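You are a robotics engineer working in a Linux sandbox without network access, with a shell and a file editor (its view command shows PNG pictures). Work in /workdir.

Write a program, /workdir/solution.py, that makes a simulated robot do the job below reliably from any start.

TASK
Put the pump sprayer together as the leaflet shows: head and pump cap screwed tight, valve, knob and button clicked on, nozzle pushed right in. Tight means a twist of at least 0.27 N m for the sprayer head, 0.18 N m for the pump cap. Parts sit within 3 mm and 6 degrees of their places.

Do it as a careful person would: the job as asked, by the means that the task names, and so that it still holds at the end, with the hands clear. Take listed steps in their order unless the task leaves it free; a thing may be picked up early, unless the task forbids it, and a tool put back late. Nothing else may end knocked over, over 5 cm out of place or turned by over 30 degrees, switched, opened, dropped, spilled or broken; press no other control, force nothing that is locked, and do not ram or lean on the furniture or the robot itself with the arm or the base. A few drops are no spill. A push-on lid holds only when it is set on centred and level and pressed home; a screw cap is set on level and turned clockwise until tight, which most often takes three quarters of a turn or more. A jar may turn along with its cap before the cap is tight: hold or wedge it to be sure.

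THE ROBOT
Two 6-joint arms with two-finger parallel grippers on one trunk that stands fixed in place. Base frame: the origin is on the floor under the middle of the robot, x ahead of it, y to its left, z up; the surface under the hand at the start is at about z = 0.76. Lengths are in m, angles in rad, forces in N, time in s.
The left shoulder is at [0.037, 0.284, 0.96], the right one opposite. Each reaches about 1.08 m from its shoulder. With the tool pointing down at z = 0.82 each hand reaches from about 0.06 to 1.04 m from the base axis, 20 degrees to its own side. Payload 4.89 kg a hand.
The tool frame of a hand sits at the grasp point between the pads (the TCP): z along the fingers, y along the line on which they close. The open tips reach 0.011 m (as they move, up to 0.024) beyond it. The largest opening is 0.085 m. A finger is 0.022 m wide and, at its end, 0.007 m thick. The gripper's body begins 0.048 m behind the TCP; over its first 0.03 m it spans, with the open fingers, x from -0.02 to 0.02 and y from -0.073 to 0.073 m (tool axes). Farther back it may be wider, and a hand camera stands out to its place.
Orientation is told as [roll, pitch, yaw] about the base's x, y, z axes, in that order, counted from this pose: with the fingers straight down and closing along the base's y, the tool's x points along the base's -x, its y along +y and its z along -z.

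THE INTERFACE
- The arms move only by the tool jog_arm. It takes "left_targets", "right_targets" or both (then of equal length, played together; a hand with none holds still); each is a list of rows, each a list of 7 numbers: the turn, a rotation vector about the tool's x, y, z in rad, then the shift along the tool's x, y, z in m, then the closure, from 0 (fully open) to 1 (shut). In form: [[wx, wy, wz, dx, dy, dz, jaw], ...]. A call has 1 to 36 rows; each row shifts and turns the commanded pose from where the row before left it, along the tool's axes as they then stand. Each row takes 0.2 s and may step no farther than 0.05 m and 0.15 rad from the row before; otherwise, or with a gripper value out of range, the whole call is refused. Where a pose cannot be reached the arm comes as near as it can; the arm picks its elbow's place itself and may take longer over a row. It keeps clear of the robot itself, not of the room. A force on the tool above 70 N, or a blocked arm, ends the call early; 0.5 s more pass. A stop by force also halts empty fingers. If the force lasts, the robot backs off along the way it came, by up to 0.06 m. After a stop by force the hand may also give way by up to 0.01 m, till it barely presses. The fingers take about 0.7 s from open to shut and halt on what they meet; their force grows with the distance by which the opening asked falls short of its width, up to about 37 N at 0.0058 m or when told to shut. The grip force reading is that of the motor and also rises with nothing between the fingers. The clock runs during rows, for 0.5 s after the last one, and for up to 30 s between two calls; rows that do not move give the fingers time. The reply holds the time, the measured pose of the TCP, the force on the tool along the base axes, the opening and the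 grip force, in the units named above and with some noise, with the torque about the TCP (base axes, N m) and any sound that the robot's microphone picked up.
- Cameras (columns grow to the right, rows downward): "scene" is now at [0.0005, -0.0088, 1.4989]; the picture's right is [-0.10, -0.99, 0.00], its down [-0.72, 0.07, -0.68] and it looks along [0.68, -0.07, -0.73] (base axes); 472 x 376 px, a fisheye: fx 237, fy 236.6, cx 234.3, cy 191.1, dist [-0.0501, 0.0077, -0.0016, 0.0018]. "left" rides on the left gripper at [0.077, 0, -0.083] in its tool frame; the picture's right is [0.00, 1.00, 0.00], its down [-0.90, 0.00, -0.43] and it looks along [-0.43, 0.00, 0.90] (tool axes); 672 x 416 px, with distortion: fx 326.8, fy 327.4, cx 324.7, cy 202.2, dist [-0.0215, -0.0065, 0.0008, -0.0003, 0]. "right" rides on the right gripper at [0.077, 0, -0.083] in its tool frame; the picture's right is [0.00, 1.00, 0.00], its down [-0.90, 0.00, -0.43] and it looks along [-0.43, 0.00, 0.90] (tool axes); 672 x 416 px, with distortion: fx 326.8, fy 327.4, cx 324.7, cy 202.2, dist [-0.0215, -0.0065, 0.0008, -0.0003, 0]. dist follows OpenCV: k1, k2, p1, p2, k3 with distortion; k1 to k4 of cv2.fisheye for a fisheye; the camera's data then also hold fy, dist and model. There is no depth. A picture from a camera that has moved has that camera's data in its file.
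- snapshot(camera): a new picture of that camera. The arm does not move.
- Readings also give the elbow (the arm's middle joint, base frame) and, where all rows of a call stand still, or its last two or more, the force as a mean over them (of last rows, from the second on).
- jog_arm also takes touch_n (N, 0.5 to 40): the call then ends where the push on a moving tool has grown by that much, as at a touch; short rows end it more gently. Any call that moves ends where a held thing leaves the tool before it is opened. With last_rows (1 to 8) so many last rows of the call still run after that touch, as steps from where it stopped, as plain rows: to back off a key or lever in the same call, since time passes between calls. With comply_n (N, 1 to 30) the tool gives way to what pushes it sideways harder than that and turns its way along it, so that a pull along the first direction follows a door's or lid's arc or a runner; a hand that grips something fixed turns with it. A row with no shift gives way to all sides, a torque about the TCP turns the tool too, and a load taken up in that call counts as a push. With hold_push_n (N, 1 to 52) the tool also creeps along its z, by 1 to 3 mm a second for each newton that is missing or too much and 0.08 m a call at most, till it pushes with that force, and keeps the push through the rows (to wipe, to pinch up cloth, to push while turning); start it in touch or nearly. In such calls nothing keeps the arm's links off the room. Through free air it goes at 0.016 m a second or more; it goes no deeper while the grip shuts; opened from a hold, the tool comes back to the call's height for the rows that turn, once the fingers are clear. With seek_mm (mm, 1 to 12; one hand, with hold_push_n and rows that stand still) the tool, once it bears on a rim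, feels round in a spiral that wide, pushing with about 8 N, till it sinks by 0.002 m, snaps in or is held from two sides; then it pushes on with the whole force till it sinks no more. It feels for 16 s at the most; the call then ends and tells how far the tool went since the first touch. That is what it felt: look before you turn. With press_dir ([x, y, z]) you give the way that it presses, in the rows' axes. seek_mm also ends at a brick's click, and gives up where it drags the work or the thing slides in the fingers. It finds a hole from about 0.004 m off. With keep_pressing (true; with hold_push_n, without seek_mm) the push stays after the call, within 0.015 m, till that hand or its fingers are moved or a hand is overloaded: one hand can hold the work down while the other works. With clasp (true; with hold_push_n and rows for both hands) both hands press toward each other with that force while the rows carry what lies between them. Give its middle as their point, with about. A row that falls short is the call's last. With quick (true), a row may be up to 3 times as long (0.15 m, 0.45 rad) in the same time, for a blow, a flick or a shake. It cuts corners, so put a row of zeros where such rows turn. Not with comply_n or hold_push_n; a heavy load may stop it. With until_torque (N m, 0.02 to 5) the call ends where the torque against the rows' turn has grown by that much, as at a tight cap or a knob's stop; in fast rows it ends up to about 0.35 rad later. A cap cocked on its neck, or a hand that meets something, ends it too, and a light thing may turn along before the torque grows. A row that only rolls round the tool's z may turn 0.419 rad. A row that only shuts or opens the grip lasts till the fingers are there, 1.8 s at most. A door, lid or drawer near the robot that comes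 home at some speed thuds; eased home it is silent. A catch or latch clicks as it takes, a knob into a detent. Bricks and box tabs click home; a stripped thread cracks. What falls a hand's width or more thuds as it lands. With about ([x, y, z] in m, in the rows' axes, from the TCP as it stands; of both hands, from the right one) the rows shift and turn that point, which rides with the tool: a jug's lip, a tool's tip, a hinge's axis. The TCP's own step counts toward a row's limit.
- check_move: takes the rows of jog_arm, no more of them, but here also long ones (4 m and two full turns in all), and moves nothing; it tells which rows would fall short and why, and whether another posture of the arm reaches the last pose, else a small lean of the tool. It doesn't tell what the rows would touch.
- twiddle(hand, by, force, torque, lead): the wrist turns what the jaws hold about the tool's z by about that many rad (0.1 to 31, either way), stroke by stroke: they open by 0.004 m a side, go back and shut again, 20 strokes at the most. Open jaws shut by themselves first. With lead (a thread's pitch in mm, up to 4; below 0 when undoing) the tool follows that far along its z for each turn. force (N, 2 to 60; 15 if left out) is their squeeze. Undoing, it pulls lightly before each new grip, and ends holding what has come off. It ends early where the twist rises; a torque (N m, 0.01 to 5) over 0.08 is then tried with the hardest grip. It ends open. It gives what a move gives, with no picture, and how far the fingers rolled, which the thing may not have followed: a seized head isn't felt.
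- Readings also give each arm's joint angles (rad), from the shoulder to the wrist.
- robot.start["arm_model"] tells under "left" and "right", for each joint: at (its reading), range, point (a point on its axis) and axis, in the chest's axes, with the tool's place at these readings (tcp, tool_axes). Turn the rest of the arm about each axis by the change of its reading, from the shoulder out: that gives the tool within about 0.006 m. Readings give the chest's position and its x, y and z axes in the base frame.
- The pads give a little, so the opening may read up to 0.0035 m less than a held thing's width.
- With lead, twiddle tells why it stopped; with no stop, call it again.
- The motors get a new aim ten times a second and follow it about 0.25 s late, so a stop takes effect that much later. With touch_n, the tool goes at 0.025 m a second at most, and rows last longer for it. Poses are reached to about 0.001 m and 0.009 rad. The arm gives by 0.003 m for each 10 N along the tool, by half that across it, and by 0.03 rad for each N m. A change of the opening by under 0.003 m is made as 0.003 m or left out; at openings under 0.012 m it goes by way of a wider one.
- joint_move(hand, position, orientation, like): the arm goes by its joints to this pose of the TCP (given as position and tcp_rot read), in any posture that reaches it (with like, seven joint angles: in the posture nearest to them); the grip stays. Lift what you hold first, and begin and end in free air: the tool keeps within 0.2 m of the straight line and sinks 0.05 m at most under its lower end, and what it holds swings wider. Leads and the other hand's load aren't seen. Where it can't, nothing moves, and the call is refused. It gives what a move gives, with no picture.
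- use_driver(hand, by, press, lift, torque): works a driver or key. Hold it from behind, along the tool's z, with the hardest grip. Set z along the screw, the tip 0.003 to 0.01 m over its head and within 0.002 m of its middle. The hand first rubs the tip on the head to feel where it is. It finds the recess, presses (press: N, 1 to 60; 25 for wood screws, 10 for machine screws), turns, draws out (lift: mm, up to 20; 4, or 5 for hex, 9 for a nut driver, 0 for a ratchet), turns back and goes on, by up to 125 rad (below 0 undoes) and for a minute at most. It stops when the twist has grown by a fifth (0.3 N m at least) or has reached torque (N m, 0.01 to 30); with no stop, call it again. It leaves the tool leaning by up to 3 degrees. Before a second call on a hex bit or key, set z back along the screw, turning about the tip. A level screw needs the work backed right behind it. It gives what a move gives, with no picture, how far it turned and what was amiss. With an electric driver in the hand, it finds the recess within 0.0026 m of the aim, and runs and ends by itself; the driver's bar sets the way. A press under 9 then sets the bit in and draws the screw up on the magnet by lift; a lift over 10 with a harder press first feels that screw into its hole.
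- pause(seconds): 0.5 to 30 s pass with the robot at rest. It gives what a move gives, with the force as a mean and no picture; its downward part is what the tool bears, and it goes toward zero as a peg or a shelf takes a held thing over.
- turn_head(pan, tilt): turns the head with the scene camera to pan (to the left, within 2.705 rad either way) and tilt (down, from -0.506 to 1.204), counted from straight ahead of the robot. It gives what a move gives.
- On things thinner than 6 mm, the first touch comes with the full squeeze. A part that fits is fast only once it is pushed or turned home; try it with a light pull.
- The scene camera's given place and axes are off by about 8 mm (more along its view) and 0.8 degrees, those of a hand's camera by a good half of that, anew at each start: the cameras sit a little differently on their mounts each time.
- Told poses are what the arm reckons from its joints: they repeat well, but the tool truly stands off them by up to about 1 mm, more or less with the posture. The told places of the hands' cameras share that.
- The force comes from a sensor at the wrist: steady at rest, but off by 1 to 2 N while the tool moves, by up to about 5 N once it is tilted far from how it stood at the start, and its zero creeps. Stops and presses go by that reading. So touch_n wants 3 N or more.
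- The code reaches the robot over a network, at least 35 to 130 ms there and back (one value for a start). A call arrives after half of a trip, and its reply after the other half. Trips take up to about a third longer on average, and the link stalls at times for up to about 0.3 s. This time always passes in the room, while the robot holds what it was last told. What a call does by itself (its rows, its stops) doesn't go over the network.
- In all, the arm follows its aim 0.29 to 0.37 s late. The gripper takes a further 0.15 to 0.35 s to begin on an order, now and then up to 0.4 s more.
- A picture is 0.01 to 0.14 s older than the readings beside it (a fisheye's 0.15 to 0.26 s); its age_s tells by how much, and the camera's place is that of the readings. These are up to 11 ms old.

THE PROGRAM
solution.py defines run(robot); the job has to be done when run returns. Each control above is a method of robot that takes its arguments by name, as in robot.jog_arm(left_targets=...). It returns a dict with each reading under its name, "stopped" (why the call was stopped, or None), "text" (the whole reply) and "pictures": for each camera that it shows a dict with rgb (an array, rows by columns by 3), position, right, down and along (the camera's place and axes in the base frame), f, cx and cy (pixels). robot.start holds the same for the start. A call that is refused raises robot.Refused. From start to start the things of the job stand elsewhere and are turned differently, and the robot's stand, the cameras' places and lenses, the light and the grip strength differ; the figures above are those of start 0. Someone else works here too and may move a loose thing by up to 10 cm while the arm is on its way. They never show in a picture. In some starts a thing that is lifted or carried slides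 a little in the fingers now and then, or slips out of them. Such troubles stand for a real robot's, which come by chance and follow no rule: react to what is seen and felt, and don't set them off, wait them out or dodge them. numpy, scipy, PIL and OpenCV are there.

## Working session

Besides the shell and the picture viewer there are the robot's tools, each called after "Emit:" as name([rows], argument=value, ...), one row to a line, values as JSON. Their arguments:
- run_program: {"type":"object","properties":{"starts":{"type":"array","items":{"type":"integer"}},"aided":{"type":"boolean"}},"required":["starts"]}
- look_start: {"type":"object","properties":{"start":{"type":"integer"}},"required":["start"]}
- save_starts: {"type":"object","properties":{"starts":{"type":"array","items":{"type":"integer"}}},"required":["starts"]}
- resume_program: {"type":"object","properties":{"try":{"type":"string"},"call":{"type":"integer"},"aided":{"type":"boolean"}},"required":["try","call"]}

Start 0 reads:
clock: 0.0
left_position: [0.6246, 0.1879, 1.0984]
left_tcp_rot: [0.0, 0.0, 0.0]
left_ft_force: [0.0, 0.0, 0.0]
left_ft_torque: [0.0, 0.0, 0.0]
left_finger_gap: 0.0853
left_finger_force: 0.1
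left_joint angles: [0.169, 0.25, 0.0, 1.401, 1.651, 1.571, 0.168]
left_elbow: [0.1621, 0.3949, 1.3719]
right_position: [0.5827, -0.286, 1.1306]
right_tcp_rot: [0.002, -0.002, -0.002]
right_ft_force: [0.0, 0.0, 0.0]
right_ft_torque: [0.0, 0.0, 0.0]
right_finger_gap: 0.0853
right_finger_force: 0.1
right_joint angles: [0.0, 0.072, 0.0, 1.529, 1.602, 1.569, 0.0]
right_elbow: [0.09, -0.413, 1.3841]
chest position: [-0.0001, 0.0001, 0.96]
chest axes: [[1.0, -0.0002, 0.0], [0.0002, 1.0, 0.0], [0.0, 0.0, 1.0]]
head pan, tilt: [-0.101, 0.817]
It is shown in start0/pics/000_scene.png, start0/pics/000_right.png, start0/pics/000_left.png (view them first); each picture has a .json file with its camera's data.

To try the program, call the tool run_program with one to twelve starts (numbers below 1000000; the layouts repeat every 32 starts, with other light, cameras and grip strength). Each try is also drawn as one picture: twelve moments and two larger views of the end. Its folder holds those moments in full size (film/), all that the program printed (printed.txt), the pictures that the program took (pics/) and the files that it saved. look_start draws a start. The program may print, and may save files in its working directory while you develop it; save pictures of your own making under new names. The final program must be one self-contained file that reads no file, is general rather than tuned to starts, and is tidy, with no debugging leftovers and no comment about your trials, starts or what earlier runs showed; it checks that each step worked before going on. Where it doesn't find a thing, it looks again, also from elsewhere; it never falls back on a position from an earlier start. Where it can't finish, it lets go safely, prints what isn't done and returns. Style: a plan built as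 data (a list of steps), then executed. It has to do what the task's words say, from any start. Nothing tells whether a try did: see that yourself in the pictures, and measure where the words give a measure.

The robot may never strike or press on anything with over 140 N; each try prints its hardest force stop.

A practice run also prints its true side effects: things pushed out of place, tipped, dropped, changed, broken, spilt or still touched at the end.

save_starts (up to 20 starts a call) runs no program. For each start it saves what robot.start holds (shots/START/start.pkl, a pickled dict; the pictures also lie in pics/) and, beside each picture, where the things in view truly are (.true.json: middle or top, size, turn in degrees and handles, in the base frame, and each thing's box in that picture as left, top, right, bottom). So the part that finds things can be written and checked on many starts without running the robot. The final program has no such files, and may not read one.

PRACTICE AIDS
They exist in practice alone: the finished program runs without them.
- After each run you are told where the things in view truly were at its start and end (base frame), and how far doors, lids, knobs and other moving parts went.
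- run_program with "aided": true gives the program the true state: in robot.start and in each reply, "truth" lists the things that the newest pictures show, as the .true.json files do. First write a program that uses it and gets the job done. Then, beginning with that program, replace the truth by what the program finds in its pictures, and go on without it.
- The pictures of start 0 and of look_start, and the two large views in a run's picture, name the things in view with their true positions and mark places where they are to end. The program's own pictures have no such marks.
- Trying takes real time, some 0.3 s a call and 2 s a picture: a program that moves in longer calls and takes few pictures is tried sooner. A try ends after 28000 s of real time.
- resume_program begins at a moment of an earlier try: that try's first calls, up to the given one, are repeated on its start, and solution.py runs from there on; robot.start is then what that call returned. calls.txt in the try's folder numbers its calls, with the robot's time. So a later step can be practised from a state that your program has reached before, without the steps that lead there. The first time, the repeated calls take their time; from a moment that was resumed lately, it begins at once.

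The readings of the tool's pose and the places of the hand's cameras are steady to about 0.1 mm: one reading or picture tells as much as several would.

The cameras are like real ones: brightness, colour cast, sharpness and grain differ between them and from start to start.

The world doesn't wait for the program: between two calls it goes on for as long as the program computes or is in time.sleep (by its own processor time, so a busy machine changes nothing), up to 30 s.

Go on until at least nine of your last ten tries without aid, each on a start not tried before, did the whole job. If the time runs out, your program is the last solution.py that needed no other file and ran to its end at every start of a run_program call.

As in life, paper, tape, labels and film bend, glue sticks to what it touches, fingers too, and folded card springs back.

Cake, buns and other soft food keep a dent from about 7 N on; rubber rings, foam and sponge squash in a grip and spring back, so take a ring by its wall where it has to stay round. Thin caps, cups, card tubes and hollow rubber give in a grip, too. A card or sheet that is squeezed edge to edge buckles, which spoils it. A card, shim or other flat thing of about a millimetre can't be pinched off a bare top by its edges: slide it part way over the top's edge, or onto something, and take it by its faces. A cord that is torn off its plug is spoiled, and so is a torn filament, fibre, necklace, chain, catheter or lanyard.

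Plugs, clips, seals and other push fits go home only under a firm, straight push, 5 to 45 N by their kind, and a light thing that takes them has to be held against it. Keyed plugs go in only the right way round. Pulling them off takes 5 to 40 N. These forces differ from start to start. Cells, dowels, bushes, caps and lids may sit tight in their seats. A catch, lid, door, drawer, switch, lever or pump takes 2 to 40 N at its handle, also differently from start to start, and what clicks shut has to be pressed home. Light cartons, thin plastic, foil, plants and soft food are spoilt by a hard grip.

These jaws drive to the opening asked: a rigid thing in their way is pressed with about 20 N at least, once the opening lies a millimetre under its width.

```bash
cd /workdir; ls -laR . | head -50; cat start0/pics/*.json; nproc; free -g; python3 -V; pip list 2>/dev/null
```

```text
.:
total 16
drwxr-xr-x  4 agent agent 4096 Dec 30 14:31 .
drwxr-xr-x 22 root  root  4096 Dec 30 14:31 ..
drwxr-xr-x  2 agent agent 4096 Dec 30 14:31 pics
drwxr-xr-x  3 agent agent 4096 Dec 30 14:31 start0

./pics:
total 8
drwxr-xr-x 2 agent agent 4096 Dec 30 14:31 .
drwxr-xr-x 4 agent agent 4096 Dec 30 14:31 ..

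./start0:
total 12
drwxr-xr-x 3 agent agent 4096 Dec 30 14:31 .
drwxr-xr-x 4 agent agent 4096 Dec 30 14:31 ..
drwxr-xr-x 2 agent agent 4096 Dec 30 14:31 pics

./start0/pics:
total 1080
drwxr-xr-x 2 agent agent   4096 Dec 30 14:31 .
drwxr-xr-x 3 agent agent   4096 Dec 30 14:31 ..
-rw-r--r-- 1 agent agent    274 Jan  1  1970 000_left.json
-rw-r--r-- 1 agent agent 407615 Jan  1  1970 000_left.png
-rw-r--r-- 1 agent agent    275 Jan  1  1970 000_right.json
-rw-r--r-- 1 agent agent 424592 Jan  1  1970 000_right.png
-rw-r--r-- 1 agent agent    277 Jan  1  1970 000_scene.json
-rw-r--r-- 1 agent agent 247164 Jan  1  1970 000_scene.png
{"position": [0.5478, 0.188, 1.1815], "right": [0.0002, 1.0, 0.0008], "down": [0.9027, -0.0006, 0.4303], "along": [0.4303, 0.0006, -0.9027], "f": 326.8, "cx": 324.7, "cy": 202.2, "fy": 327.4, "dist": [-0.0215, -0.0065, 0.0008, -0.0003, 0], "model": "radial", "age_s": 0.029}{"position": [0.505, -0.2866, 1.2136], "right": [0.0008, 1.0, 0.0013], "down": [0.9017, -0.0013, 0.4324], "along": [0.4324, 0.0008, -0.9017], "f": 326.8, "cx": 324.7, "cy": 202.2, "fy": 327.4, "dist": [-0.0215, -0.0065, 0.0008, -0.0003, 0], "model": "radial", "age_s": 0.026}{"position": [0.0005, -0.0088, 1.4989], "right": [-0.1009, -0.9949, 0.0], "down": [-0.7249, 0.0735, -0.6849], "along": [0.6814, -0.0691, -0.7287], "f": 237.0, "cx": 234.3, "cy": 191.1, "fy": 236.6, "dist": [-0.0501, 0.0077, -0.0016, 0.0018], "model": "fisheye", "age_s": 0.201}2
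               total        used        free      shared  buff/cache   available
Mem:               3           0           3           0           0           3
Swap:              0           0           0
Python 3.13.15
```

View /workdir/start0/pics/000_scene.png

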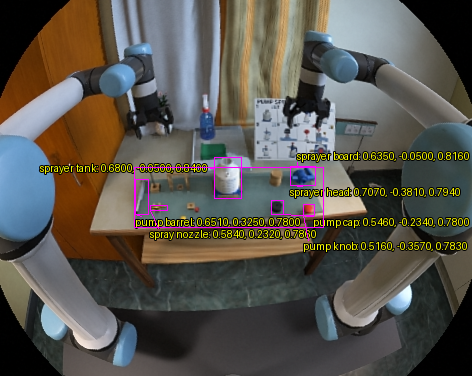

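View /workdir/start0/pics/000_right.png

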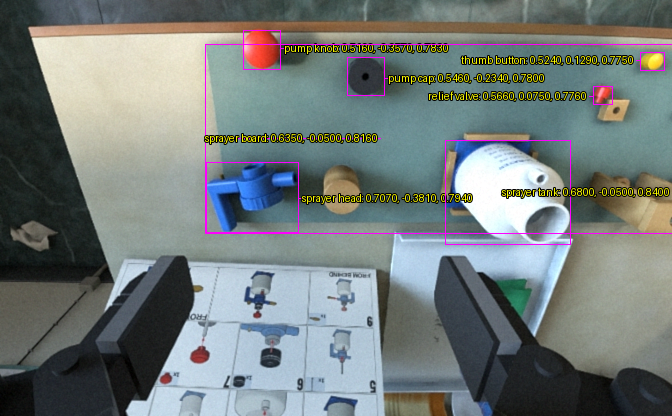

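View /workdir/start0/pics/000_left.png

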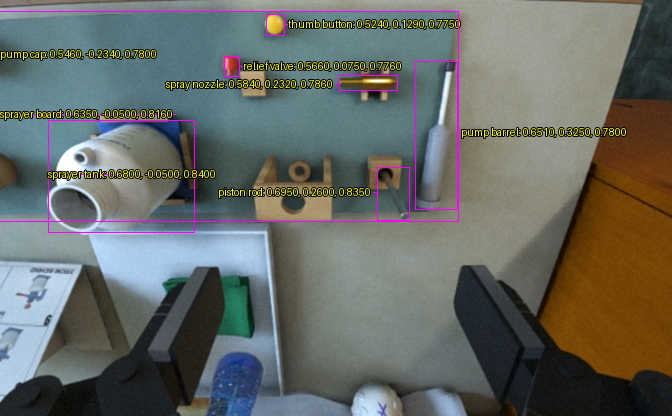

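Emit:
save_starts(starts=[0,1,2,3,4,5,6,7,8,9,10,11,12,13,14,15,16,17,18,19])

```text
shots/0: start.pkl, pics/000_scene.true.json, pics/000_right.true.json, pics/000_left.true.json
shots/1: start.pkl, pics/000_scene.true.json, pics/000_right.true.json, pics/000_left.true.json
shots/2: start.pkl, pics/000_scene.true.json, pics/000_right.true.json, pics/000_left.true.json
shots/3: start.pkl, pics/000_scene.true.json, pics/000_right.true.json, pics/000_left.true.json
shots/4: start.pkl, pics/000_scene.true.json, pics/000_right.true.json, pics/000_left.true.json
shots/5: start.pkl, pics/000_scene.true.json, pics/000_right.true.json, pics/000_left.true.json
shots/6: start.pkl, pics/000_scene.true.json, pics/000_right.true.json, pics/000_left.true.json
shots/7: start.pkl, pics/000_scene.true.json, pics/000_right.true.json, pics/000_left.true.json
shots/8: start.pkl, pics/000_scene.true.json, pics/000_right.true.json, pics/000_left.true.json
shots/9: start.pkl, pics/000_scene.true.json, pics/000_right.true.json, pics/000_left.true.json
shots/10: start.pkl, pics/000_scene.true.json, pics/000_right.true.json, pics/000_left.true.json
shots/11: start.pkl, pics/000_scene.true.json, pics/000_right.true.json, pics/000_left.true.json
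shots/12: start.pkl, pics/000_scene.true.json, pics/000_right.true.json, pics/000_left.true.json
shots/13: start.pkl, pics/000_scene.true.json, pics/000_right.true.json, pics/000_left.true.json
shots/14: start.pkl, pics/000_scene.true.json, pics/000_right.true.json, pics/000_left.true.json
shots/15: start.pkl, pics/000_scene.true.json, pics/000_right.true.json, pics/000_left.true.json
shots/16: start.pkl, pics/000_scene.true.json, pics/000_right.true.json, pics/000_left.true.json
shots/17: start.pkl, pics/000_scene.true.json, pics/000_right.true.json, pics/000_left.true.json
shots/18: start.pkl, pics/000_scene.true.json, pics/000_right.true.json, pics/000_left.true.json
shots/19: start.pkl, pics/000_scene.true.json, pics/000_right.true.json, pics/000_left.true.json
```

Emit:
look_start(start=1)

```text
clock: 0.0
left_position: [0.628, 0.3537, 1.1389]
left_tcp_rot: [0.0, 0.0, 0.002]
left_ft_force: [0.0, 0.0, 0.0]
left_ft_torque: [0.0, 0.0, 0.0]
left_finger_gap: 0.0851
left_finger_force: 0.1
left_joint angles: [-0.12, 0.15, 0.0, 1.419, 1.569, 1.571, -0.119]
left_elbow: [0.1241, 0.4209, 1.3802]
right_position: [0.5319, -0.1767, 1.1296]
right_tcp_rot: [0.0, 0.0, 0.0]
right_ft_force: [0.0, 0.0, 0.0]
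right_ft_torque: [0.0, 0.0, 0.0]
right_finger_gap: 0.0851
right_finger_force: 0.0
right_joint angles: [0.222, 0.052, 0.0, 1.552, 1.604, 1.571, 0.222]
right_elbow: [0.08, -0.4081, 1.3842]
chest position: [0.0001, -0.0001, 0.96]
chest axes: [[1.0, 0.0, 0.0], [0.0, 1.0, 0.0], [0.0, 0.0, 1.0]]
head pan, tilt: [-0.136, 0.913]
pictures: runs/002_start1/pics/000_scene.png, runs/002_start1/pics/000_right.png, runs/002_start1/pics/000_left.png
```

```bash
cd /workdir; for f in shots/0/pics/*.true.json; do echo $f; python3 -c "
import json,sys
d=json.load(open('$f'))
print(json.dumps(d,indent=None)[:5000])
"; done; python3 -c "
import pickle
d=pickle.load(open('shots/0/start.pkl','rb'))
for k,v in d.items():
    if k=='pictures':
        for c,p in v.items(): print(c,{a:(b if a!='rgb' else b.shape) for a,b in p.items()})
    else: print(k,repr(v))
"; python3 -c "
import numpy,scipy,cv2,PIL;print(numpy.__version__,scipy.__version__,cv2.__version__,PIL.__version__)
import importlib
for m in ['matplotlib','torch','sklearn','numba','mujoco','skimage']:
    try: importlib.import_module(m);print(m,'ok')
    except Exception as e: print(m,'no')
"; which gcc g++ cc
```

```text
shots/0/pics/000_left.true.json
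{"time_s": 0.0, "things": [{"name": "pump barrel", "centre": [0.651, 0.325, 0.78], "size": [0.032, 0.03, 0.18], "yaw": 88.0, "tilt": 88, "foot_top_z": [0.762, 0.799], "box": [415, 61, 457, 209]}, {"name": "piston rod", "centre": [0.695, 0.26, 0.835], "size": [0.019, 0.019, 0.135], "yaw": -90.0, "tilt": 0, "foot_top_z": [0.768, 0.903], "box": [377, 167, 409, 220]}, {"name": "spray nozzle", "centre": [0.584, 0.232, 0.786], "size": [0.016, 0.016, 0.065], "yaw": 180.0, "tilt": 90, "foot_top_z": [0.776, 0.795], "box": [339, 75, 397, 90]}, {"name": "relief valve", "centre": [0.566, 0.075, 0.776], "size": [0.016, 0.016, 0.021], "yaw": -17.0, "tilt": 90, "foot_top_z": [0.768, 0.784], "box": [224, 56, 239, 76]}, {"name": "sprayer head", "centre": [0.707, -0.381, 0.794], "size": [0.136, 0.059, 0.094], "yaw": -78.0, "tilt": 93, "foot_top_z": [0.744, 0.844]}, {"name": "pump cap", "centre": [0.546, -0.234, 0.78], "size": [0.043, 0.043, 0.024], "yaw": 132.0, "tilt": 0, "foot_top_z": [0.768, 0.792], "box": [-30, 35, -7, 75]}, {"name": "pump knob", "centre": [0.516, -0.357, 0.783], "size": [0.042, 0.042, 0.03], "yaw": -155.0, "tilt": 0, "foot_top_z": [0.768, 0.798]}, {"name": "thumb button", "centre": [0.524, 0.129, 0.775], "size": [0.019, 0.019, 0.015], "yaw": -136.0, "tilt": 0, "foot_top_z": [0.768, 0.783], "box": [266, 14, 284, 35]}, {"name": "sprayer tank", "centre": [0.68, -0.05, 0.84], "size": [0.104, 0.104, 0.145], "yaw": -90.0, "tilt": 0, "foot_top_z": [0.768, 0.913], "box": [48, 120, 194, 232]}, {"name": "sprayer board", "centre": [0.635, -0.05, 0.816], "size": [0.76, 0.25, 0.113], "yaw": -90.0, "tilt": 0, "foot_top_z": [0.76, 0.873], "box": [-33, 11, 458, 221]}]}
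shots/0/pics/000_right.true.json
{"time_s": 0.0, "things": [{"name": "pump barrel", "centre": [0.651, 0.325, 0.78], "size": [0.032, 0.03, 0.18], "yaw": 88.0, "tilt": 88, "foot_top_z": [0.762, 0.799]}, {"name": "piston rod", "centre": [0.695, 0.26, 0.835], "size": [0.019, 0.019, 0.135], "yaw": -90.0, "tilt": 0, "foot_top_z": [0.768, 0.903]}, {"name": "spray nozzle", "centre": [0.584, 0.232, 0.786], "size": [0.016, 0.016, 0.065], "yaw": 180.0, "tilt": 90, "foot_top_z": [0.776, 0.795]}, {"name": "relief valve", "centre": [0.566, 0.075, 0.776], "size": [0.016, 0.016, 0.021], "yaw": -17.0, "tilt": 90, "foot_top_z": [0.768, 0.784], "box": [593, 86, 612, 104]}, {"name": "sprayer head", "centre": [0.707, -0.381, 0.794], "size": [0.136, 0.059, 0.094], "yaw": -78.0, "tilt": 93, "foot_top_z": [0.744, 0.844], "box": [206, 162, 298, 232]}, {"name": "pump cap", "centre": [0.546, -0.234, 0.78], "size": [0.043, 0.043, 0.024], "yaw": 132.0, "tilt": 0, "foot_top_z": [0.768, 0.792], "box": [347, 57, 384, 95]}, {"name": "pump knob", "centre": [0.516, -0.357, 0.783], "size": [0.042, 0.042, 0.03], "yaw": -155.0, "tilt": 0, "foot_top_z": [0.768, 0.798], "box": [243, 30, 280, 69]}, {"name": "thumb button", "centre": [0.524, 0.129, 0.775], "size": [0.019, 0.019, 0.015], "yaw": -136.0, "tilt": 0, "foot_top_z": [0.768, 0.783], "box": [640, 52, 664, 70]}, {"name": "sprayer tank", "centre": [0.68, -0.05, 0.84], "size": [0.104, 0.104, 0.145], "yaw": -90.0, "tilt": 0, "foot_top_z": [0.768, 0.913], "box": [445, 140, 570, 244]}, {"name": "sprayer board", "centre": [0.635, -0.05, 0.816], "size": [0.76, 0.25, 0.113], "yaw": -90.0, "tilt": 0, "foot_top_z": [0.76, 0.873], "box": [205, 44, 682, 233]}]}
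shots/0/pics/000_scene.true.json
{"time_s": 0.0, "things": [{"name": "pump barrel", "centre": [0.651, 0.325, 0.78], "size": [0.032, 0.03, 0.18], "yaw": 88.0, "tilt": 88, "foot_top_z": [0.762, 0.799], "box": [135, 179, 148, 214]}, {"name": "piston rod", "centre": [0.695, 0.26, 0.835], "size": [0.019, 0.019, 0.135], "yaw": -90.0, "tilt": 0, "foot_top_z": [0.768, 0.903]}, {"name": "spray nozzle", "centre": [0.584, 0.232, 0.786], "size": [0.016, 0.016, 0.065], "yaw": 180.0, "tilt": 90, "foot_top_z": [0.776, 0.795], "box": [150, 205, 167, 210]}, {"name": "relief valve", "centre": [0.566, 0.075, 0.776], "size": [0.016, 0.016, 0.021], "yaw": -17.0, "tilt": 90, "foot_top_z": [0.768, 0.784]}, {"name": "sprayer head", "centre": [0.707, -0.381, 0.794], "size": [0.136, 0.059, 0.094], "yaw": -78.0, "tilt": 93, "foot_top_z": [0.744, 0.844], "box": [290, 166, 315, 185]}, {"name": "pump cap", "centre": [0.546, -0.234, 0.78], "size": [0.043, 0.043, 0.024], "yaw": 132.0, "tilt": 0, "foot_top_z": [0.768, 0.792], "box": [271, 200, 283, 214]}, {"name": "pump knob", "centre": [0.516, -0.357, 0.783], "size": [0.042, 0.042, 0.03], "yaw": -155.0, "tilt": 0, "foot_top_z": [0.768, 0.798], "box": [303, 204, 314, 215]}, {"name": "thumb button", "centre": [0.524, 0.129, 0.775], "size": [0.019, 0.019, 0.015], "yaw": -136.0, "tilt": 0, "foot_top_z": [0.768, 0.783]}, {"name": "sprayer tank", "centre": [0.68, -0.05, 0.84], "size": [0.104, 0.104, 0.145], "yaw": -90.0, "tilt": 0, "foot_top_z": [0.768, 0.913], "box": [214, 157, 241, 198]}, {"name": "sprayer board", "centre": [0.635, -0.05, 0.816], "size": [0.76, 0.25, 0.113], "yaw": -90.0, "tilt": 0, "foot_top_z": [0.76, 0.873], "box": [134, 167, 323, 227]}]}
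stopped None
text 'clock: 0.0\nleft_position: [0.6246, 0.1879, 1.0984]\nleft_tcp_rot: [0.0, 0.0, 0.0]\nleft_ft_force: [0.0, 0.0, 0.0]\nleft_ft_torque: [0.0, 0.0, 0.0]\nleft_finger_gap: 0.0853\nleft_finger_force: 0.1\nleft_joint angles: [0.169, 0.25, 0.0, 1.401, 1.651, 1.571, 0.168]\nleft_elbow: [0.1621, 0.3949, 1.3719]\nright_position: [0.5827, -0.286, 1.1306]\nright_tcp_rot: [0.002, -0.002, -0.002]\nright_ft_force: [0.0, 0.0, 0.0]\nright_ft_torque: [0.0, 0.0, 0.0]\nright_finger_gap: 0.0853\nright_finger_force: 0.1\nright_joint angles: [0.0, 0.072, 0.0, 1.529, 1.602, 1.569, 0.0]\nright_elbow: [0.09, -0.413, 1.3841]\nchest position: [-0.0001, 0.0001, 0.96]\nchest axes: [[1.0, -0.0002, 0.0], [0.0002, 1.0, 0.0], [0.0, 0.0, 1.0]]\nhead pan, tilt: [-0.101, 0.817]'
clock 0.0
left_position [0.6246, 0.1879, 1.0984]
left_tcp_rot [0.0, 0.0, 0.0]
left_ft_force [0.0, 0.0, 0.0]
left_ft_torque [0.0, 0.0, 0.0]
left_finger_gap 0.0853
left_finger_force 0.1
left_joint angles [0.169, 0.25, 0.0, 1.401, 1.651, 1.571, 0.168]
left_elbow [0.1621, 0.3949, 1.3719]
right_position [0.5827, -0.286, 1.1306]
right_tcp_rot [0.002, -0.002, -0.002]
right_ft_force [0.0, 0.0, 0.0]
right_ft_torque [0.0, 0.0, 0.0]
right_finger_gap 0.0853
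right_finger_force 0.1
right_joint angles [0.0, 0.072, 0.0, 1.529, 1.602, 1.569, 0.0]
right_elbow [0.09, -0.413, 1.3841]
chest position [-0.0001, 0.0001, 0.96]
chest axes [[1.0, -0.0002, 0.0], [0.0002, 1.0, 0.0], [0.0, 0.0, 1.0]]
head pan, tilt [-0.101, 0.817]
scene {'position': array([ 5.0000e-04, -8.8000e-03,  1.4989e+00]), 'right': array([-0.1009, -0.9949,  0.    ]), 'down': array([-0.7249,  0.0735, -0.6849]), 'along': array([ 0.6814, -0.0691, -0.7287]), 'f': 237.0, 'cx': 234.3, 'cy': 191.1, 'fy': 236.6, 'dist': array([-0.0501,  0.0077, -0.0016,  0.0018]), 'model': 'fisheye', 'age_s': 0.201, 'rgb': (376, 472, 3)}
right {'position': array([ 0.505 , -0.2866,  1.2136]), 'right': array([8.0e-04, 1.0e+00, 1.3e-03]), 'down': array([ 0.9017, -0.0013,  0.4324]), 'along': array([ 4.324e-01,  8.000e-04, -9.017e-01]), 'f': 326.8, 'cx': 324.7, 'cy': 202.2, 'fy': 327.4, 'dist': array([-0.0215, -0.0065,  0.0008, -0.0003,  0.    ]), 'model': 'radial', 'age_s': 0.026, 'rgb': (416, 672, 3)}
left {'position': array([0.5478, 0.188 , 1.1815]), 'right': array([2.e-04, 1.e+00, 8.e-04]), 'down': array([ 9.027e-01, -6.000e-04,  4.303e-01]), 'along': array([ 4.303e-01,  6.000e-04, -9.027e-01]), 'f': 326.8, 'cx': 324.7, 'cy': 202.2, 'fy': 327.4, 'dist': array([-0.0215, -0.0065,  0.0008, -0.0003,  0.    ]), 'model': 'radial', 'age_s': 0.029, 'rgb': (416, 672, 3)}
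arm_model {'left': {'at': [0.16877, 0.24923, 0.0, 1.40202, 1.65091, 1.57149, 0.16825], 'range': [[-2.96706, 2.96706], [-1.65806, 1.95477], [0.0, 0.0], [0.03491, 2.86234], [-1.15192, 4.76475], [-2.96706, 2.96706], [-3.05433, 3.05433]], 'point': [[0.06, 0.42, 0.0], [0.0368, 0.284, 0.0], [0.0368, 0.284, 0.0], [0.1622, 0.3955, 0.4119], [0.5473, 0.3299, 0.3804], [0.526, 0.2047, 0.3804], [0.6246, 0.1879, 0.2803]], 'axis': [[0.0, 0.0, -1.0], [0.168, 0.9858, 0.0], [0.0, 0.0, 0.0], [0.168, 0.9858, 0.0], [-0.168, -0.9858, 0.0], [0.9858, -0.168, -0.0004], [0.0002, -0.0008, 1.0]], 'slides': [False, False, False, False, False, False, False], 'tcp': [0.6245, 0.1881, 0.1383], 'tool_axes': [[-1.0, 0.0006, 0.0002], [0.0006, 1.0, 0.0008], [-0.0002, 0.0008, -1.0]]}, 'right': {'at': [-0.00035, 0.07156, 0.0, 1.52856, 1.60221, 1.56975, 0.00087], 'range': [[-2.96706, 2.96706], [-1.65806, 1.95477], [0.0, 0.0], [0.03491, 2.86234], [-1.15192, 4.76475], [-2.96706, 2.96706], [-3.05433, 3.05433]], 'point': [[0.06, -0.42, 0.0], [0.06, -0.282, 0.0], [0.06, -0.282, 0.0], [0.0904, -0.413, 0.4239], [0.4822, -0.4131, 0.4124], [0.4822, -0.2861, 0.4124], [0.5824, -0.2861, 0.3127]], 'axis': [[0.0, 0.0, 1.0], [0.0003, 1.0, 0.0], [0.0, 0.0, 0.0], [0.0003, 1.0, 0.0], [-0.0003, -1.0, 0.0], [-1.0, 0.0003, -0.0021], [0.0021, 0.001, -1.0]], 'slides': [False, False, False, False, False, False, False], 'tcp': [0.5827, -0.2859, 0.1706], 'tool_axes': [[-1.0, 0.0012, -0.0021], [0.0012, 1.0, 0.001], [0.0021, 0.001, -1.0]]}}
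2.3.5 1.16.1 4.12.0 12.3.0
matplotlib no
torch no
sklearn no
numba no
mujoco ok
skimage nowhich: no gcc in (/usr/local/sbin:/usr/local/bin:/usr/sbin:/usr/bin:/sbin:/bin)
which: no g++ in (/usr/local/sbin:/usr/local/bin:/usr/sbin:/usr/bin:/sbin:/bin)
which: no cc in (/usr/local/sbin:/usr/local/bin:/usr/sbin:/usr/bin:/sbin:/bin)
```

View /workdir/runs/002_start1/pics/000_scene.png

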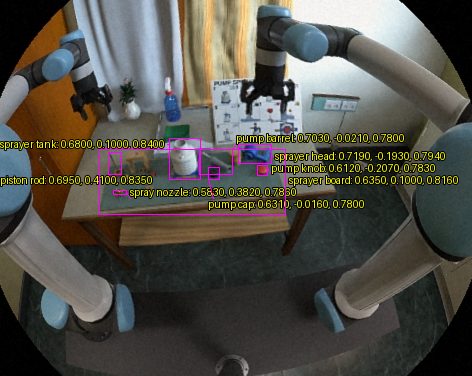

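View /workdir/runs/002_start1/pics/000_right.png

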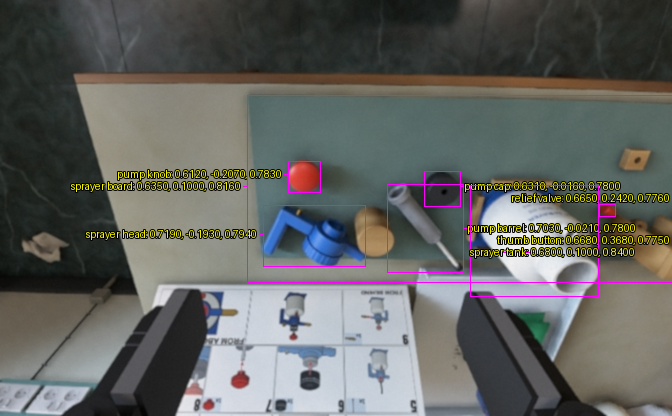

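View /workdir/runs/002_start1/pics/000_left.png

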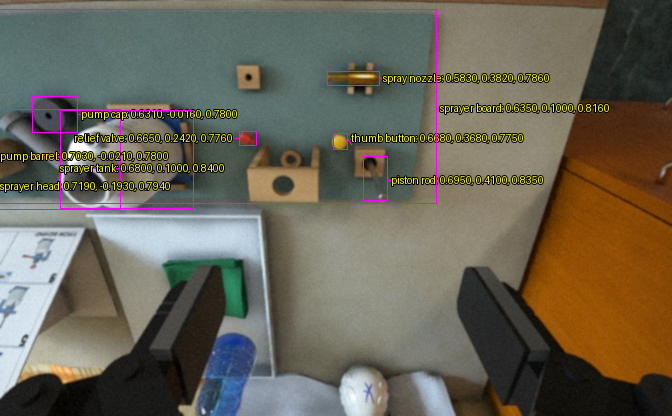

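Emit:
save_starts(starts=[20,21,22,23,24,25,26,27,28,29,30,31,32,33,64,65])

```text
shots/20: start.pkl, pics/000_scene.true.json, pics/000_right.true.json, pics/000_left.true.json
shots/21: start.pkl, pics/000_scene.true.json, pics/000_right.true.json, pics/000_left.true.json
shots/22: start.pkl, pics/000_scene.true.json, pics/000_right.true.json, pics/000_left.true.json
shots/23: start.pkl, pics/000_scene.true.json, pics/000_right.true.json, pics/000_left.true.json
shots/24: start.pkl, pics/000_scene.true.json, pics/000_right.true.json, pics/000_left.true.json
shots/25: start.pkl, pics/000_scene.true.json, pics/000_right.true.json, pics/000_left.true.json
shots/26: start.pkl, pics/000_scene.true.json, pics/000_right.true.json, pics/000_left.true.json
shots/27: start.pkl, pics/000_scene.true.json, pics/000_right.true.json, pics/000_left.true.json
shots/28: start.pkl, pics/000_scene.true.json, pics/000_right.true.json, pics/000_left.true.json
shots/29: start.pkl, pics/000_scene.true.json, pics/000_right.true.json, pics/000_left.true.json
shots/30: start.pkl, pics/000_scene.true.json, pics/000_right.true.json, pics/000_left.true.json
shots/31: start.pkl, pics/000_scene.true.json, pics/000_right.true.json, pics/000_left.true.json
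shots/32: start.pkl, pics/000_scene.true.json, pics/000_right.true.json, pics/000_left.true.json
shots/33: start.pkl, pics/000_scene.true.json, pics/000_right.true.json, pics/000_left.true.json
shots/64: start.pkl, pics/000_scene.true.json, pics/000_right.true.json, pics/000_left.true.json
shots/65: start.pkl, pics/000_scene.true.json, pics/000_right.true.json, pics/000_left.true.json
```

```bash
cd /workdir; mkdir -p dev; cat > dev/tab.py <<'E'
import json,glob,pickle,os
S=sorted(int(x) for x in os.listdir('shots'))
T={}
for s in S:
    th={}
    for f in glob.glob(f'shots/{s}/pics/*.true.json'):
        for t in json.load(open(f))['things']: th[t['name']]=t
    T[s]=th
names=sorted({n for s in S for n in T[s]})
print(names)
for s in S:
    th=T[s]; b=th['sprayer board']['centre']
    o=f"{s:2d} B{b[0]:.3f},{b[1]:+.3f},{b[2]:.3f} y{th['sprayer board']['yaw']:.0f}"
    for n in ['pump barrel','sprayer head','pump cap','pump knob','relief valve','thumb button']:
        t=th.get(n)
        if t: o+=f"|{n.split()[1][:3]} {1000*(t['centre'][0]-b[0]):.0f},{1000*(t['centre'][1]-b[1]):.0f} {t['yaw']:.0f}/{t['tilt']}"
    print(o)
for n in names:
    print(n,{(tuple(T[s][n]['size']),T[s][n]['centre'][2]) for s in S if n in T[s]})
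for n in ['piston rod','spray nozzle','sprayer tank']:
    print(n,{(round(1000*(T[s][n]['centre'][0]-T[s]['sprayer board']['centre'][0])),round(1000*(T[s][n]['centre'][1]-T[s]['sprayer board']['centre'][1])),T[s][n]['yaw'],T[s][n]['tilt']) for s in S if n in T[s]})
E
python3 dev/tab.py
```

```text
['piston rod', 'pump barrel', 'pump cap', 'pump knob', 'relief valve', 'spray nozzle', 'sprayer board', 'sprayer head', 'sprayer leaflet', 'sprayer tank', 'thumb button']
 0 B0.635,-0.050,0.816 y-90|bar 16,375 88/88|hea 72,-331 -78/93|cap -89,-184 132/0|kno -119,-307 -155/0|val -69,125 -17/90|but -111,179 -136/0
 1 B0.635,+0.100,0.816 y-90|bar 68,-121 -49/88|hea 84,-293 -115/90|cap -4,-116 57/0|kno -23,-307 150/0|val 30,142 83/90|but 33,268 -58/0
 2 B0.685,-0.100,0.816 y-90|bar -60,5 -32/88|hea 38,-294 -179/90|cap -100,-209 92/0|kno -80,-341 -144/0|val -61,110 -36/90|but -3,221 87/0
 3 B0.585,-0.050,0.816 y-90|bar 27,121 -136/91|hea 47,-305 145/90|cap -60,-96 119/0|kno -75,-208 -2/0|val 5,179 141/90|but -22,217 29/0
 4 B0.685,+0.000,0.816 y-90|bar -47,123 98/90|hea 55,-222 -90/0|cap -96,-140 7/0|kno -38,-281 61/0|val 3,172 -74/90|but -84,174 -139/0
 5 B0.735,+0.100,0.816 y-90|bar -46,366 71/88|hea 57,-312 73/90|cap 10,-168 97/0|kno -123,-218 -62/0|val -69,112 -113/90|but -80,180 77/0
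 6 B0.635,+0.000,0.816 y-90|bar 112,358 171/94|hea 107,-219 101/90|cap -52,-101 113/0|kno -114,-206 152/0|val 11,169 -79/90|but -96,244 -175/0
 7 B0.635,+0.000,0.816 y-90|bar 17,100 97/88|hea 41,-138 6/90|cap -121,-72 155/0|kno -112,-222 106/0|val -7,161 -25/90|but -114,188 -38/0
 8 B0.635,-0.100,0.816 y-90|bar -118,106 2/88|hea 106,-269 0/90|cap -79,-139 -54/0|kno -13,-310 144/0|val -29,98 22/90|but -94,234 -45/0
 9 B0.735,+0.000,0.816 y-90|bar -120,211 28/88|hea 84,-301 100/90|cap -37,-101 -69/0|kno 6,-300 135/0|val -60,100 -58/90|but -14,198 47/0
10 B0.785,-0.050,0.816 y-90|bar -114,143 -6/88|hea 109,-262 -142/90|cap -24,-175 61/0|kno -106,-201 121/0|val -30,111 -33/90|but -73,203 -136/0
11 B0.585,-0.050,0.816 y-90|bar 108,215 105/93|hea 91,-306 86/90|cap -72,-197 5/0|kno 3,-294 -68/0|val 0,166 61/90|but -3,253 -78/0
12 B0.685,+0.000,0.816 y-90|bar -81,9 -166/88|hea 101,-279 -38/90|cap 54,-131 65/0|kno -71,-185 -28/0|val -85,129 38/90|but -14,243 -161/0Traceback (most recent call last):
  File "/workdir/dev/tab.py", line 12, in <module>
    th=T[s]; b=th['sprayer board']['centre']
               ~~^^^^^^^^^^^^^^^^^
KeyError: 'sprayer board'
```

```bash
cd /workdir; sed -i "s/th=T\[s\]; b=th\['sprayer board'\]\['centre'\]/th=T[s]\n    if 'sprayer board' not in th: th['sprayer board']={'centre':[th['sprayer tank']['centre'][0]-.045,th['sprayer tank']['centre'][1],0.816],'yaw':0,'size':[0]}\n    b=th['sprayer board']['centre']/" dev/tab.py; python3 dev/tab.py | tail -n +15; grep -h -o '{"name": "sprayer leaflet"[^}]*}' shots/*/pics/*.true.json | sort | uniq | head
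cat > dev/mont.py <<'E'
import sys,cv2,numpy as np
def mont(files,out,cols,scale=1.0,crop=None):
    ims=[]
    for f in files:
        im=cv2.imread(f)
        if crop: im=im[crop[1]:crop[3],crop[0]:crop[2]]
        im=cv2.resize(im,None,fx=scale,fy=scale,interpolation=cv2.INTER_CUBIC if scale>1 else cv2.INTER_AREA)
        ims.append(im)
    h=max(i.shape[0] for i in ims);w=max(i.shape[1] for i in ims)
    rows=(len(ims)+cols-1)//cols
    M=np.zeros((rows*h,cols*w,3),np.uint8)
    for k,i in enumerate(ims):
        M[k//cols*h:k//cols*h+i.shape[0],k%cols*w:k%cols*w+i.shape[1]]=i
    cv2.imwrite(out,M)
if __name__=='__main__':
    out,cols,scale=sys.argv[1],int(sys.argv[2]),float(sys.argv[3])
    a=sys.argv[4:];crop=None
    if a[0].startswith('crop='): crop=[int(x) for x in a[0][5:].split(',')];a=a[1:]
    mont(a,out,cols,scale,crop)
E
python3 dev/mont.py /tmp/m.png 4 1.3 crop=80,60,400,260 $(for i in 2 3 4 5 6 7 8 9 10 11 12 13 14 15 16 17; do echo shots/$i/pics/000_scene.png; done)
```

```text
13 B0.685,+0.050,0.816 y0|bar -99,232 87/88|hea 55,-222 -90/0|cap -89,-123 -114/0|kno -19,-183 -151/0|val -19,99 -32/90|but -135,166 -55/29
14 B0.735,+0.050,0.816 y-90|bar 85,127 124/91|hea 32,-143 -103/25|cap -58,-121 8/0|kno -9,-274 -7/0|val -80,103 -109/90|but -133,138 90/90
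15 B0.585,-0.050,0.816 y-90|bar -122,285 17/88|hea 78,-164 -75/25|cap -118,-112 121/0|kno -60,-216 176/0|val 19,161 -88/90|but -12,253 161/0
16 B0.585,-0.050,0.816 y-90|bar 9,-183 136/87|hea 95,-279 15/92|cap -51,-189 40/0|kno -137,-213 83/53|val -19,131 20/90|but -19,195 -14/0
17 B0.785,+0.050,0.816 y-90|bar -86,56 95/87|hea 63,-154 -60/25|cap -37,-99 85/0|kno -99,-292 -17/0|val 40,99 -58/90|but 61,257 56/0
18 B0.635,-0.050,0.816 y-90|bar -46,32 -69/91|hea 55,-222 -90/0|cap -22,-213 163/0|kno -5,-345 -4/0|val -4,165 174/90|but -93,215 -82/0
19 B0.635,-0.050,0.816 y-90|bar -68,51 150/88|hea 69,-296 144/90|cap -16,-150 -114/0|kno -103,-312 93/0|val 13,125 68/90|but -4,207 36/0
20 B0.635,-0.050,0.816 y-90|bar -52,-67 -137/88|hea 55,-222 -90/0|cap -133,-97 -64/18|kno -21,-298 -84/0|val -83,130 -52/90|but -92,174 162/0
{"name": "sprayer leaflet", "centre": [0.859, -0.411, 0.893], "size": [0.42, 0.193, 0.265], "yaw": -89.0, "tilt": 0, "foot_top_z": [0.76, 1.025], "box": [-32, 272, 107, 405]}
{"name": "sprayer leaflet", "centre": [0.859, -0.411, 0.893], "size": [0.42, 0.193, 0.265], "yaw": -89.0, "tilt": 0, "foot_top_z": [0.76, 1.025], "box": [295, 98, 395, 176]}
{"name": "sprayer leaflet", "centre": [0.859, -0.411, 0.893], "size": [0.42, 0.193, 0.265], "yaw": -89.0, "tilt": 0, "foot_top_z": [0.76, 1.025], "box": [69, 206, 451, 429]}
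{"name": "sprayer leaflet", "centre": [0.872, -0.401, 0.893], "size": [0.42, 0.193, 0.265], "yaw": -91.0, "tilt": 0, "foot_top_z": [0.76, 1.025], "box": [-33, 253, 164, 429]}
{"name": "sprayer leaflet", "centre": [0.872, -0.401, 0.893], "size": [0.42, 0.193, 0.265], "yaw": -91.0, "tilt": 0, "foot_top_z": [0.76, 1.025], "box": [126, 208, 526, 428]}
{"name": "sprayer leaflet", "centre": [0.872, -0.401, 0.893], "size": [0.42, 0.193, 0.265], "yaw": -91.0, "tilt": 0, "foot_top_z": [0.76, 1.025], "box": [274, 109, 367, 180]}
{"name": "sprayer leaflet", "centre": [0.88, -0.413, 0.893], "size": [0.42, 0.193, 0.265], "yaw": -93.0, "tilt": 0, "foot_top_z": [0.76, 1.025], "box": [-32, 285, 114, 415]}
{"name": "sprayer leaflet", "centre": [0.88, -0.413, 0.893], "size": [0.42, 0.193, 0.265], "yaw": -93.0, "tilt": 0, "foot_top_z": [0.76, 1.025], "box": [161, 92, 261, 175]}
{"name": "sprayer leaflet", "centre": [0.88, -0.413, 0.893], "size": [0.42, 0.193, 0.265], "yaw": -93.0, "tilt": 0, "foot_top_z": [0.76, 1.025], "box": [69, 227, 399, 430]}
{"name": "sprayer leaflet", "centre": [0.886, -0.417, 0.893], "size": [0.42, 0.193, 0.265], "yaw": -93.0, "tilt": 0, "foot_top_z": [0.76, 1.025], "box": [-32, 289, 80, 426]}Traceback (most recent call last):
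  File "/workdir/dev/tab.py", line 13, in <module>
    if 'sprayer board' not in th: th['sprayer board']={'centre':[th['sprayer tank']['centre'][0]-.045,th['sprayer tank']['centre'][1],0.816],'yaw':0,'size':[0]}
                                                                 ~~^^^^^^^^^^^^^^^^
KeyError: 'sprayer tank'
```

View /tmp/m.png

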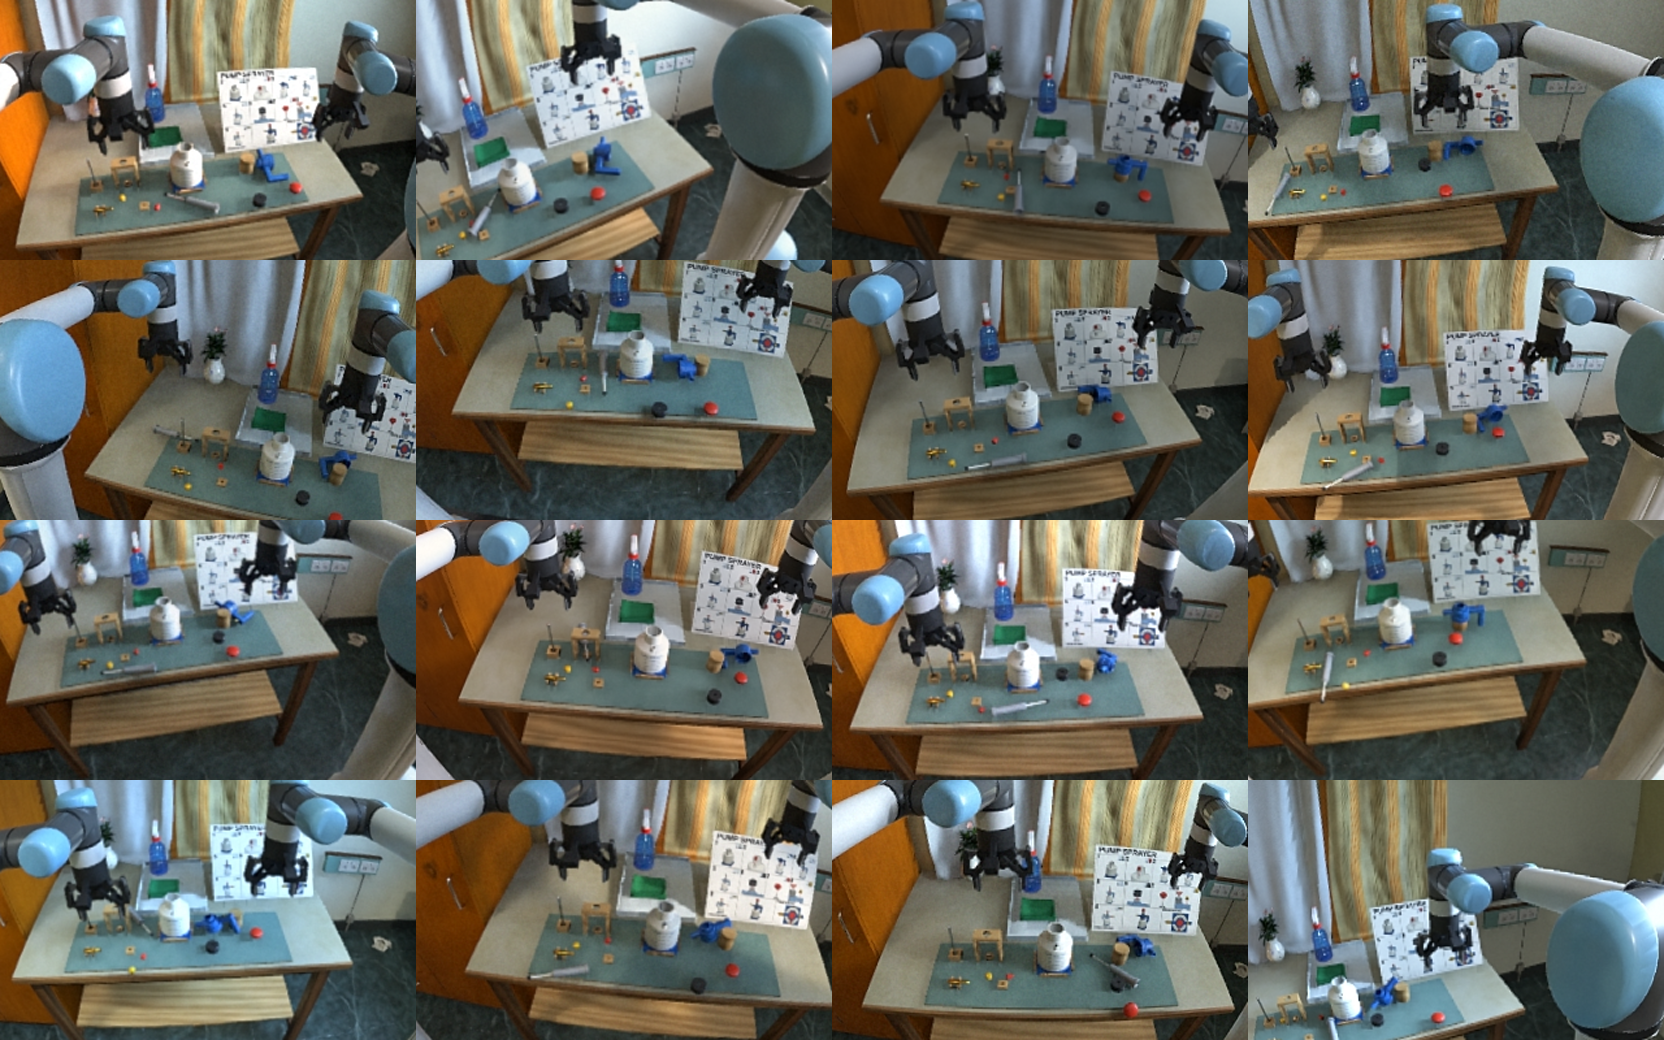

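```bash
cd /workdir; cat > dev/tab.py <<'E'
import json,glob,pickle,os
S=sorted(int(x) for x in os.listdir('shots'))
T={}
for s in S:
    th={}
    for f in glob.glob(f'shots/{s}/pics/*.true.json'):
        for t in json.load(open(f))['things']: th[t['name']]=t
    T[s]=th
for s in S:
    if s<21: continue
    th=T[s]
    if 'sprayer board' in th: b=th['sprayer board']['centre']
    elif 'piston rod' in th: b=[th['piston rod']['centre'][0]-.06,th['piston rod']['centre'][1]-.31,0]
    else: print(s,th); continue
    o=f"{s:2d} B{b[0]:.3f},{b[1]:+.3f}"
    for n in ['pump barrel','sprayer head','pump cap','pump knob','relief valve','thumb button']:
        t=th.get(n)
        if t: o+=f"|{n.split()[1][:3]} {1000*(t['centre'][0]-b[0]):.0f},{1000*(t['centre'][1]-b[1]):.0f} {t['yaw']:.0f}/{t['tilt']}"
    print(o)
names=sorted({n for s in S for n in T[s]})
for n in names:
    print(n,{(tuple(T[s][n]['size']),T[s][n]['centre'][2]) for s in S if n in T[s]})
for n in ['piston rod','spray nozzle','sprayer tank']:
    print(n,{(round(1000*(T[s][n]['centre'][0]-T[s]['sprayer board']['centre'][0])),round(1000*(T[s][n]['centre'][1]-T[s]['sprayer board']['centre'][1])),T[s][n]['yaw'],T[s][n]['tilt']) for s in S if n in T[s] and 'sprayer board' in T[s]})
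print([(s,T[s]['sprayer leaflet']['centre'][:2],T[s]['sprayer leaflet']['yaw']) for s in S if 'sprayer leaflet' in T[s]])
E
python3 dev/tab.py
```

```text
21 B0.785,-0.100|bar -78,-33 -163/88|hea 75,-325 -85/91|cap -26,-217 -108/0|kno -67,-328 85/0|val 14,104 -123/90|but -9,186 47/0
22 B0.635,+0.000|bar -35,113 87/88|hea 33,-300 -78/90|cap -71,-173 -99/0|kno -68,-331 -25/0|val -101,139 -27/90|but 6,217 -124/0
23 B0.735,+0.050|bar -83,55 103/88|hea 15,-193 -86/90|cap -78,-153 -176/0|kno -118,-282 93/0|val -80,150 -69/90|but -23,171 83/0
24 B0.735,-0.050|bar 124,273 167/93|hea 32,-300 115/90|cap -60,-55 -2/0|kno -86,-273 -78/0|val -4,102 175/90|but -23,187 76/0
25 B0.635,-0.050|bar -47,60 136/88|hea -20,-258 -78/90|cap -112,-172 39/0|kno -114,-261 177/0|val -105,156 -17/90|but -122,200 -66/0
26 B0.735,+0.050|bar -107,68 8/88|hea 78,-260 33/97|cap -131,-129 38/19|kno -123,-243 47/0|val 66,99 49/90|but -86,195 106/0
27 B0.735,+0.050|bar -96,322 -47/91|hea 65,-113 -21/95|cap -118,-79 -30/0|kno -79,-172 -122/0|val 35,134 -105/90|but -12,203 180/0
28 B0.735,+0.000|bar -122,80 63/87|hea 32,-155 -152/90|cap -83,-121 65/0|kno -78,-194 75/0|val -18,170 -85/90|but -83,222 -45/0
29 B0.635,-0.100|bar -44,357 49/88|hea 41,-313 169/90|cap -15,-160 33/0|kno -93,-217 -176/0|val -24,116 -154/90|but 1,230 59/0
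30 B0.685,+0.000|bar 33,359 79/88|hea 94,-301 104/90|cap 57,-135 -51/0|kno -17,-324 20/0|val -39,115 51/90|but 10,234 -143/0
31 B0.635,-0.050|bar -92,-2 -103/93|hea 16,-339 169/90|cap -31,-145 107/0|kno -118,-185 158/0|val -91,112 -59/90|but -13,187 102/0
32 B0.635,-0.050|bar 16,375 88/88|hea 72,-331 -78/93|cap -89,-184 132/0|kno -119,-307 -155/0|val -69,125 -17/90|but -111,179 -136/0
33 B0.635,+0.100|bar 68,-121 -49/88|hea 84,-293 -115/90|cap -4,-116 57/0|kno -23,-307 150/0|val 31,142 83/90|but 33,268 -58/0
64 B0.635,-0.050|bar 16,375 88/88|hea 72,-331 -78/93|cap -89,-184 132/0|kno -119,-307 -155/0|val -69,125 -17/90|but -111,179 -136/0
65 B0.635,+0.100|bar 68,-121 -49/88|hea 84,-293 -115/90|cap -4,-116 57/0|kno -23,-307 150/0|val 30,142 83/90|but 33,268 -58/0
piston rod {((0.019, 0.019, 0.135), 0.835)}
pump barrel {((0.032, 0.03, 0.18), 0.784), ((0.032, 0.03, 0.18), 0.781), ((0.032, 0.03, 0.18), 0.785), ((0.032, 0.03, 0.18), 0.78)}
pump cap {((0.043, 0.043, 0.024), 0.778), ((0.043, 0.043, 0.024), 0.78)}
pump knob {((0.042, 0.042, 0.03), 0.777), ((0.042, 0.042, 0.03), 0.783)}
relief valve {((0.016, 0.016, 0.021), 0.776)}
spray nozzle {((0.016, 0.016, 0.065), 0.786)}
sprayer board {((0.76, 0.25, 0.113), 0.816)}
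sprayer head {((0.136, 0.059, 0.094), 0.815), ((0.136, 0.059, 0.094), 0.793), ((0.136, 0.059, 0.094), 0.795), ((0.136, 0.059, 0.094), 0.79), ((0.136, 0.059, 0.094), 0.794)}
sprayer leaflet {((0.42, 0.193, 0.265), 0.893)}
sprayer tank {((0.104, 0.104, 0.145), 0.84)}
thumb button {((0.019, 0.019, 0.015), 0.771), ((0.019, 0.019, 0.015), 0.775), ((0.019, 0.019, 0.015), 0.769)}
piston rod {(60, 310, -90.0, 0)}
spray nozzle {(-51, 282, 180.0, 90), (-52, 283, -180.0, 90), (-52, 282, -180.0, 90)}
sprayer tank {(45, 0, -90.0, 0)}
[(3, [0.88, -0.413], -93.0), (4, [0.962, -0.367], -94.0), (7, [0.919, -0.363], -93.0), (9, [1.015, -0.365], -88.0), (11, [0.886, -0.417], -93.0), (15, [0.859, -0.411], -89.0), (16, [0.872, -0.401], -91.0), (17, [1.04, -0.318], -91.0), (19, [0.928, -0.409], -85.0), (22, [0.893, -0.353], -90.0), (29, [0.889, -0.46], -92.0), (32, [0.937, -0.413], -93.0), (33, [0.913, -0.249], -89.0), (64, [0.937, -0.413], -93.0)]
```

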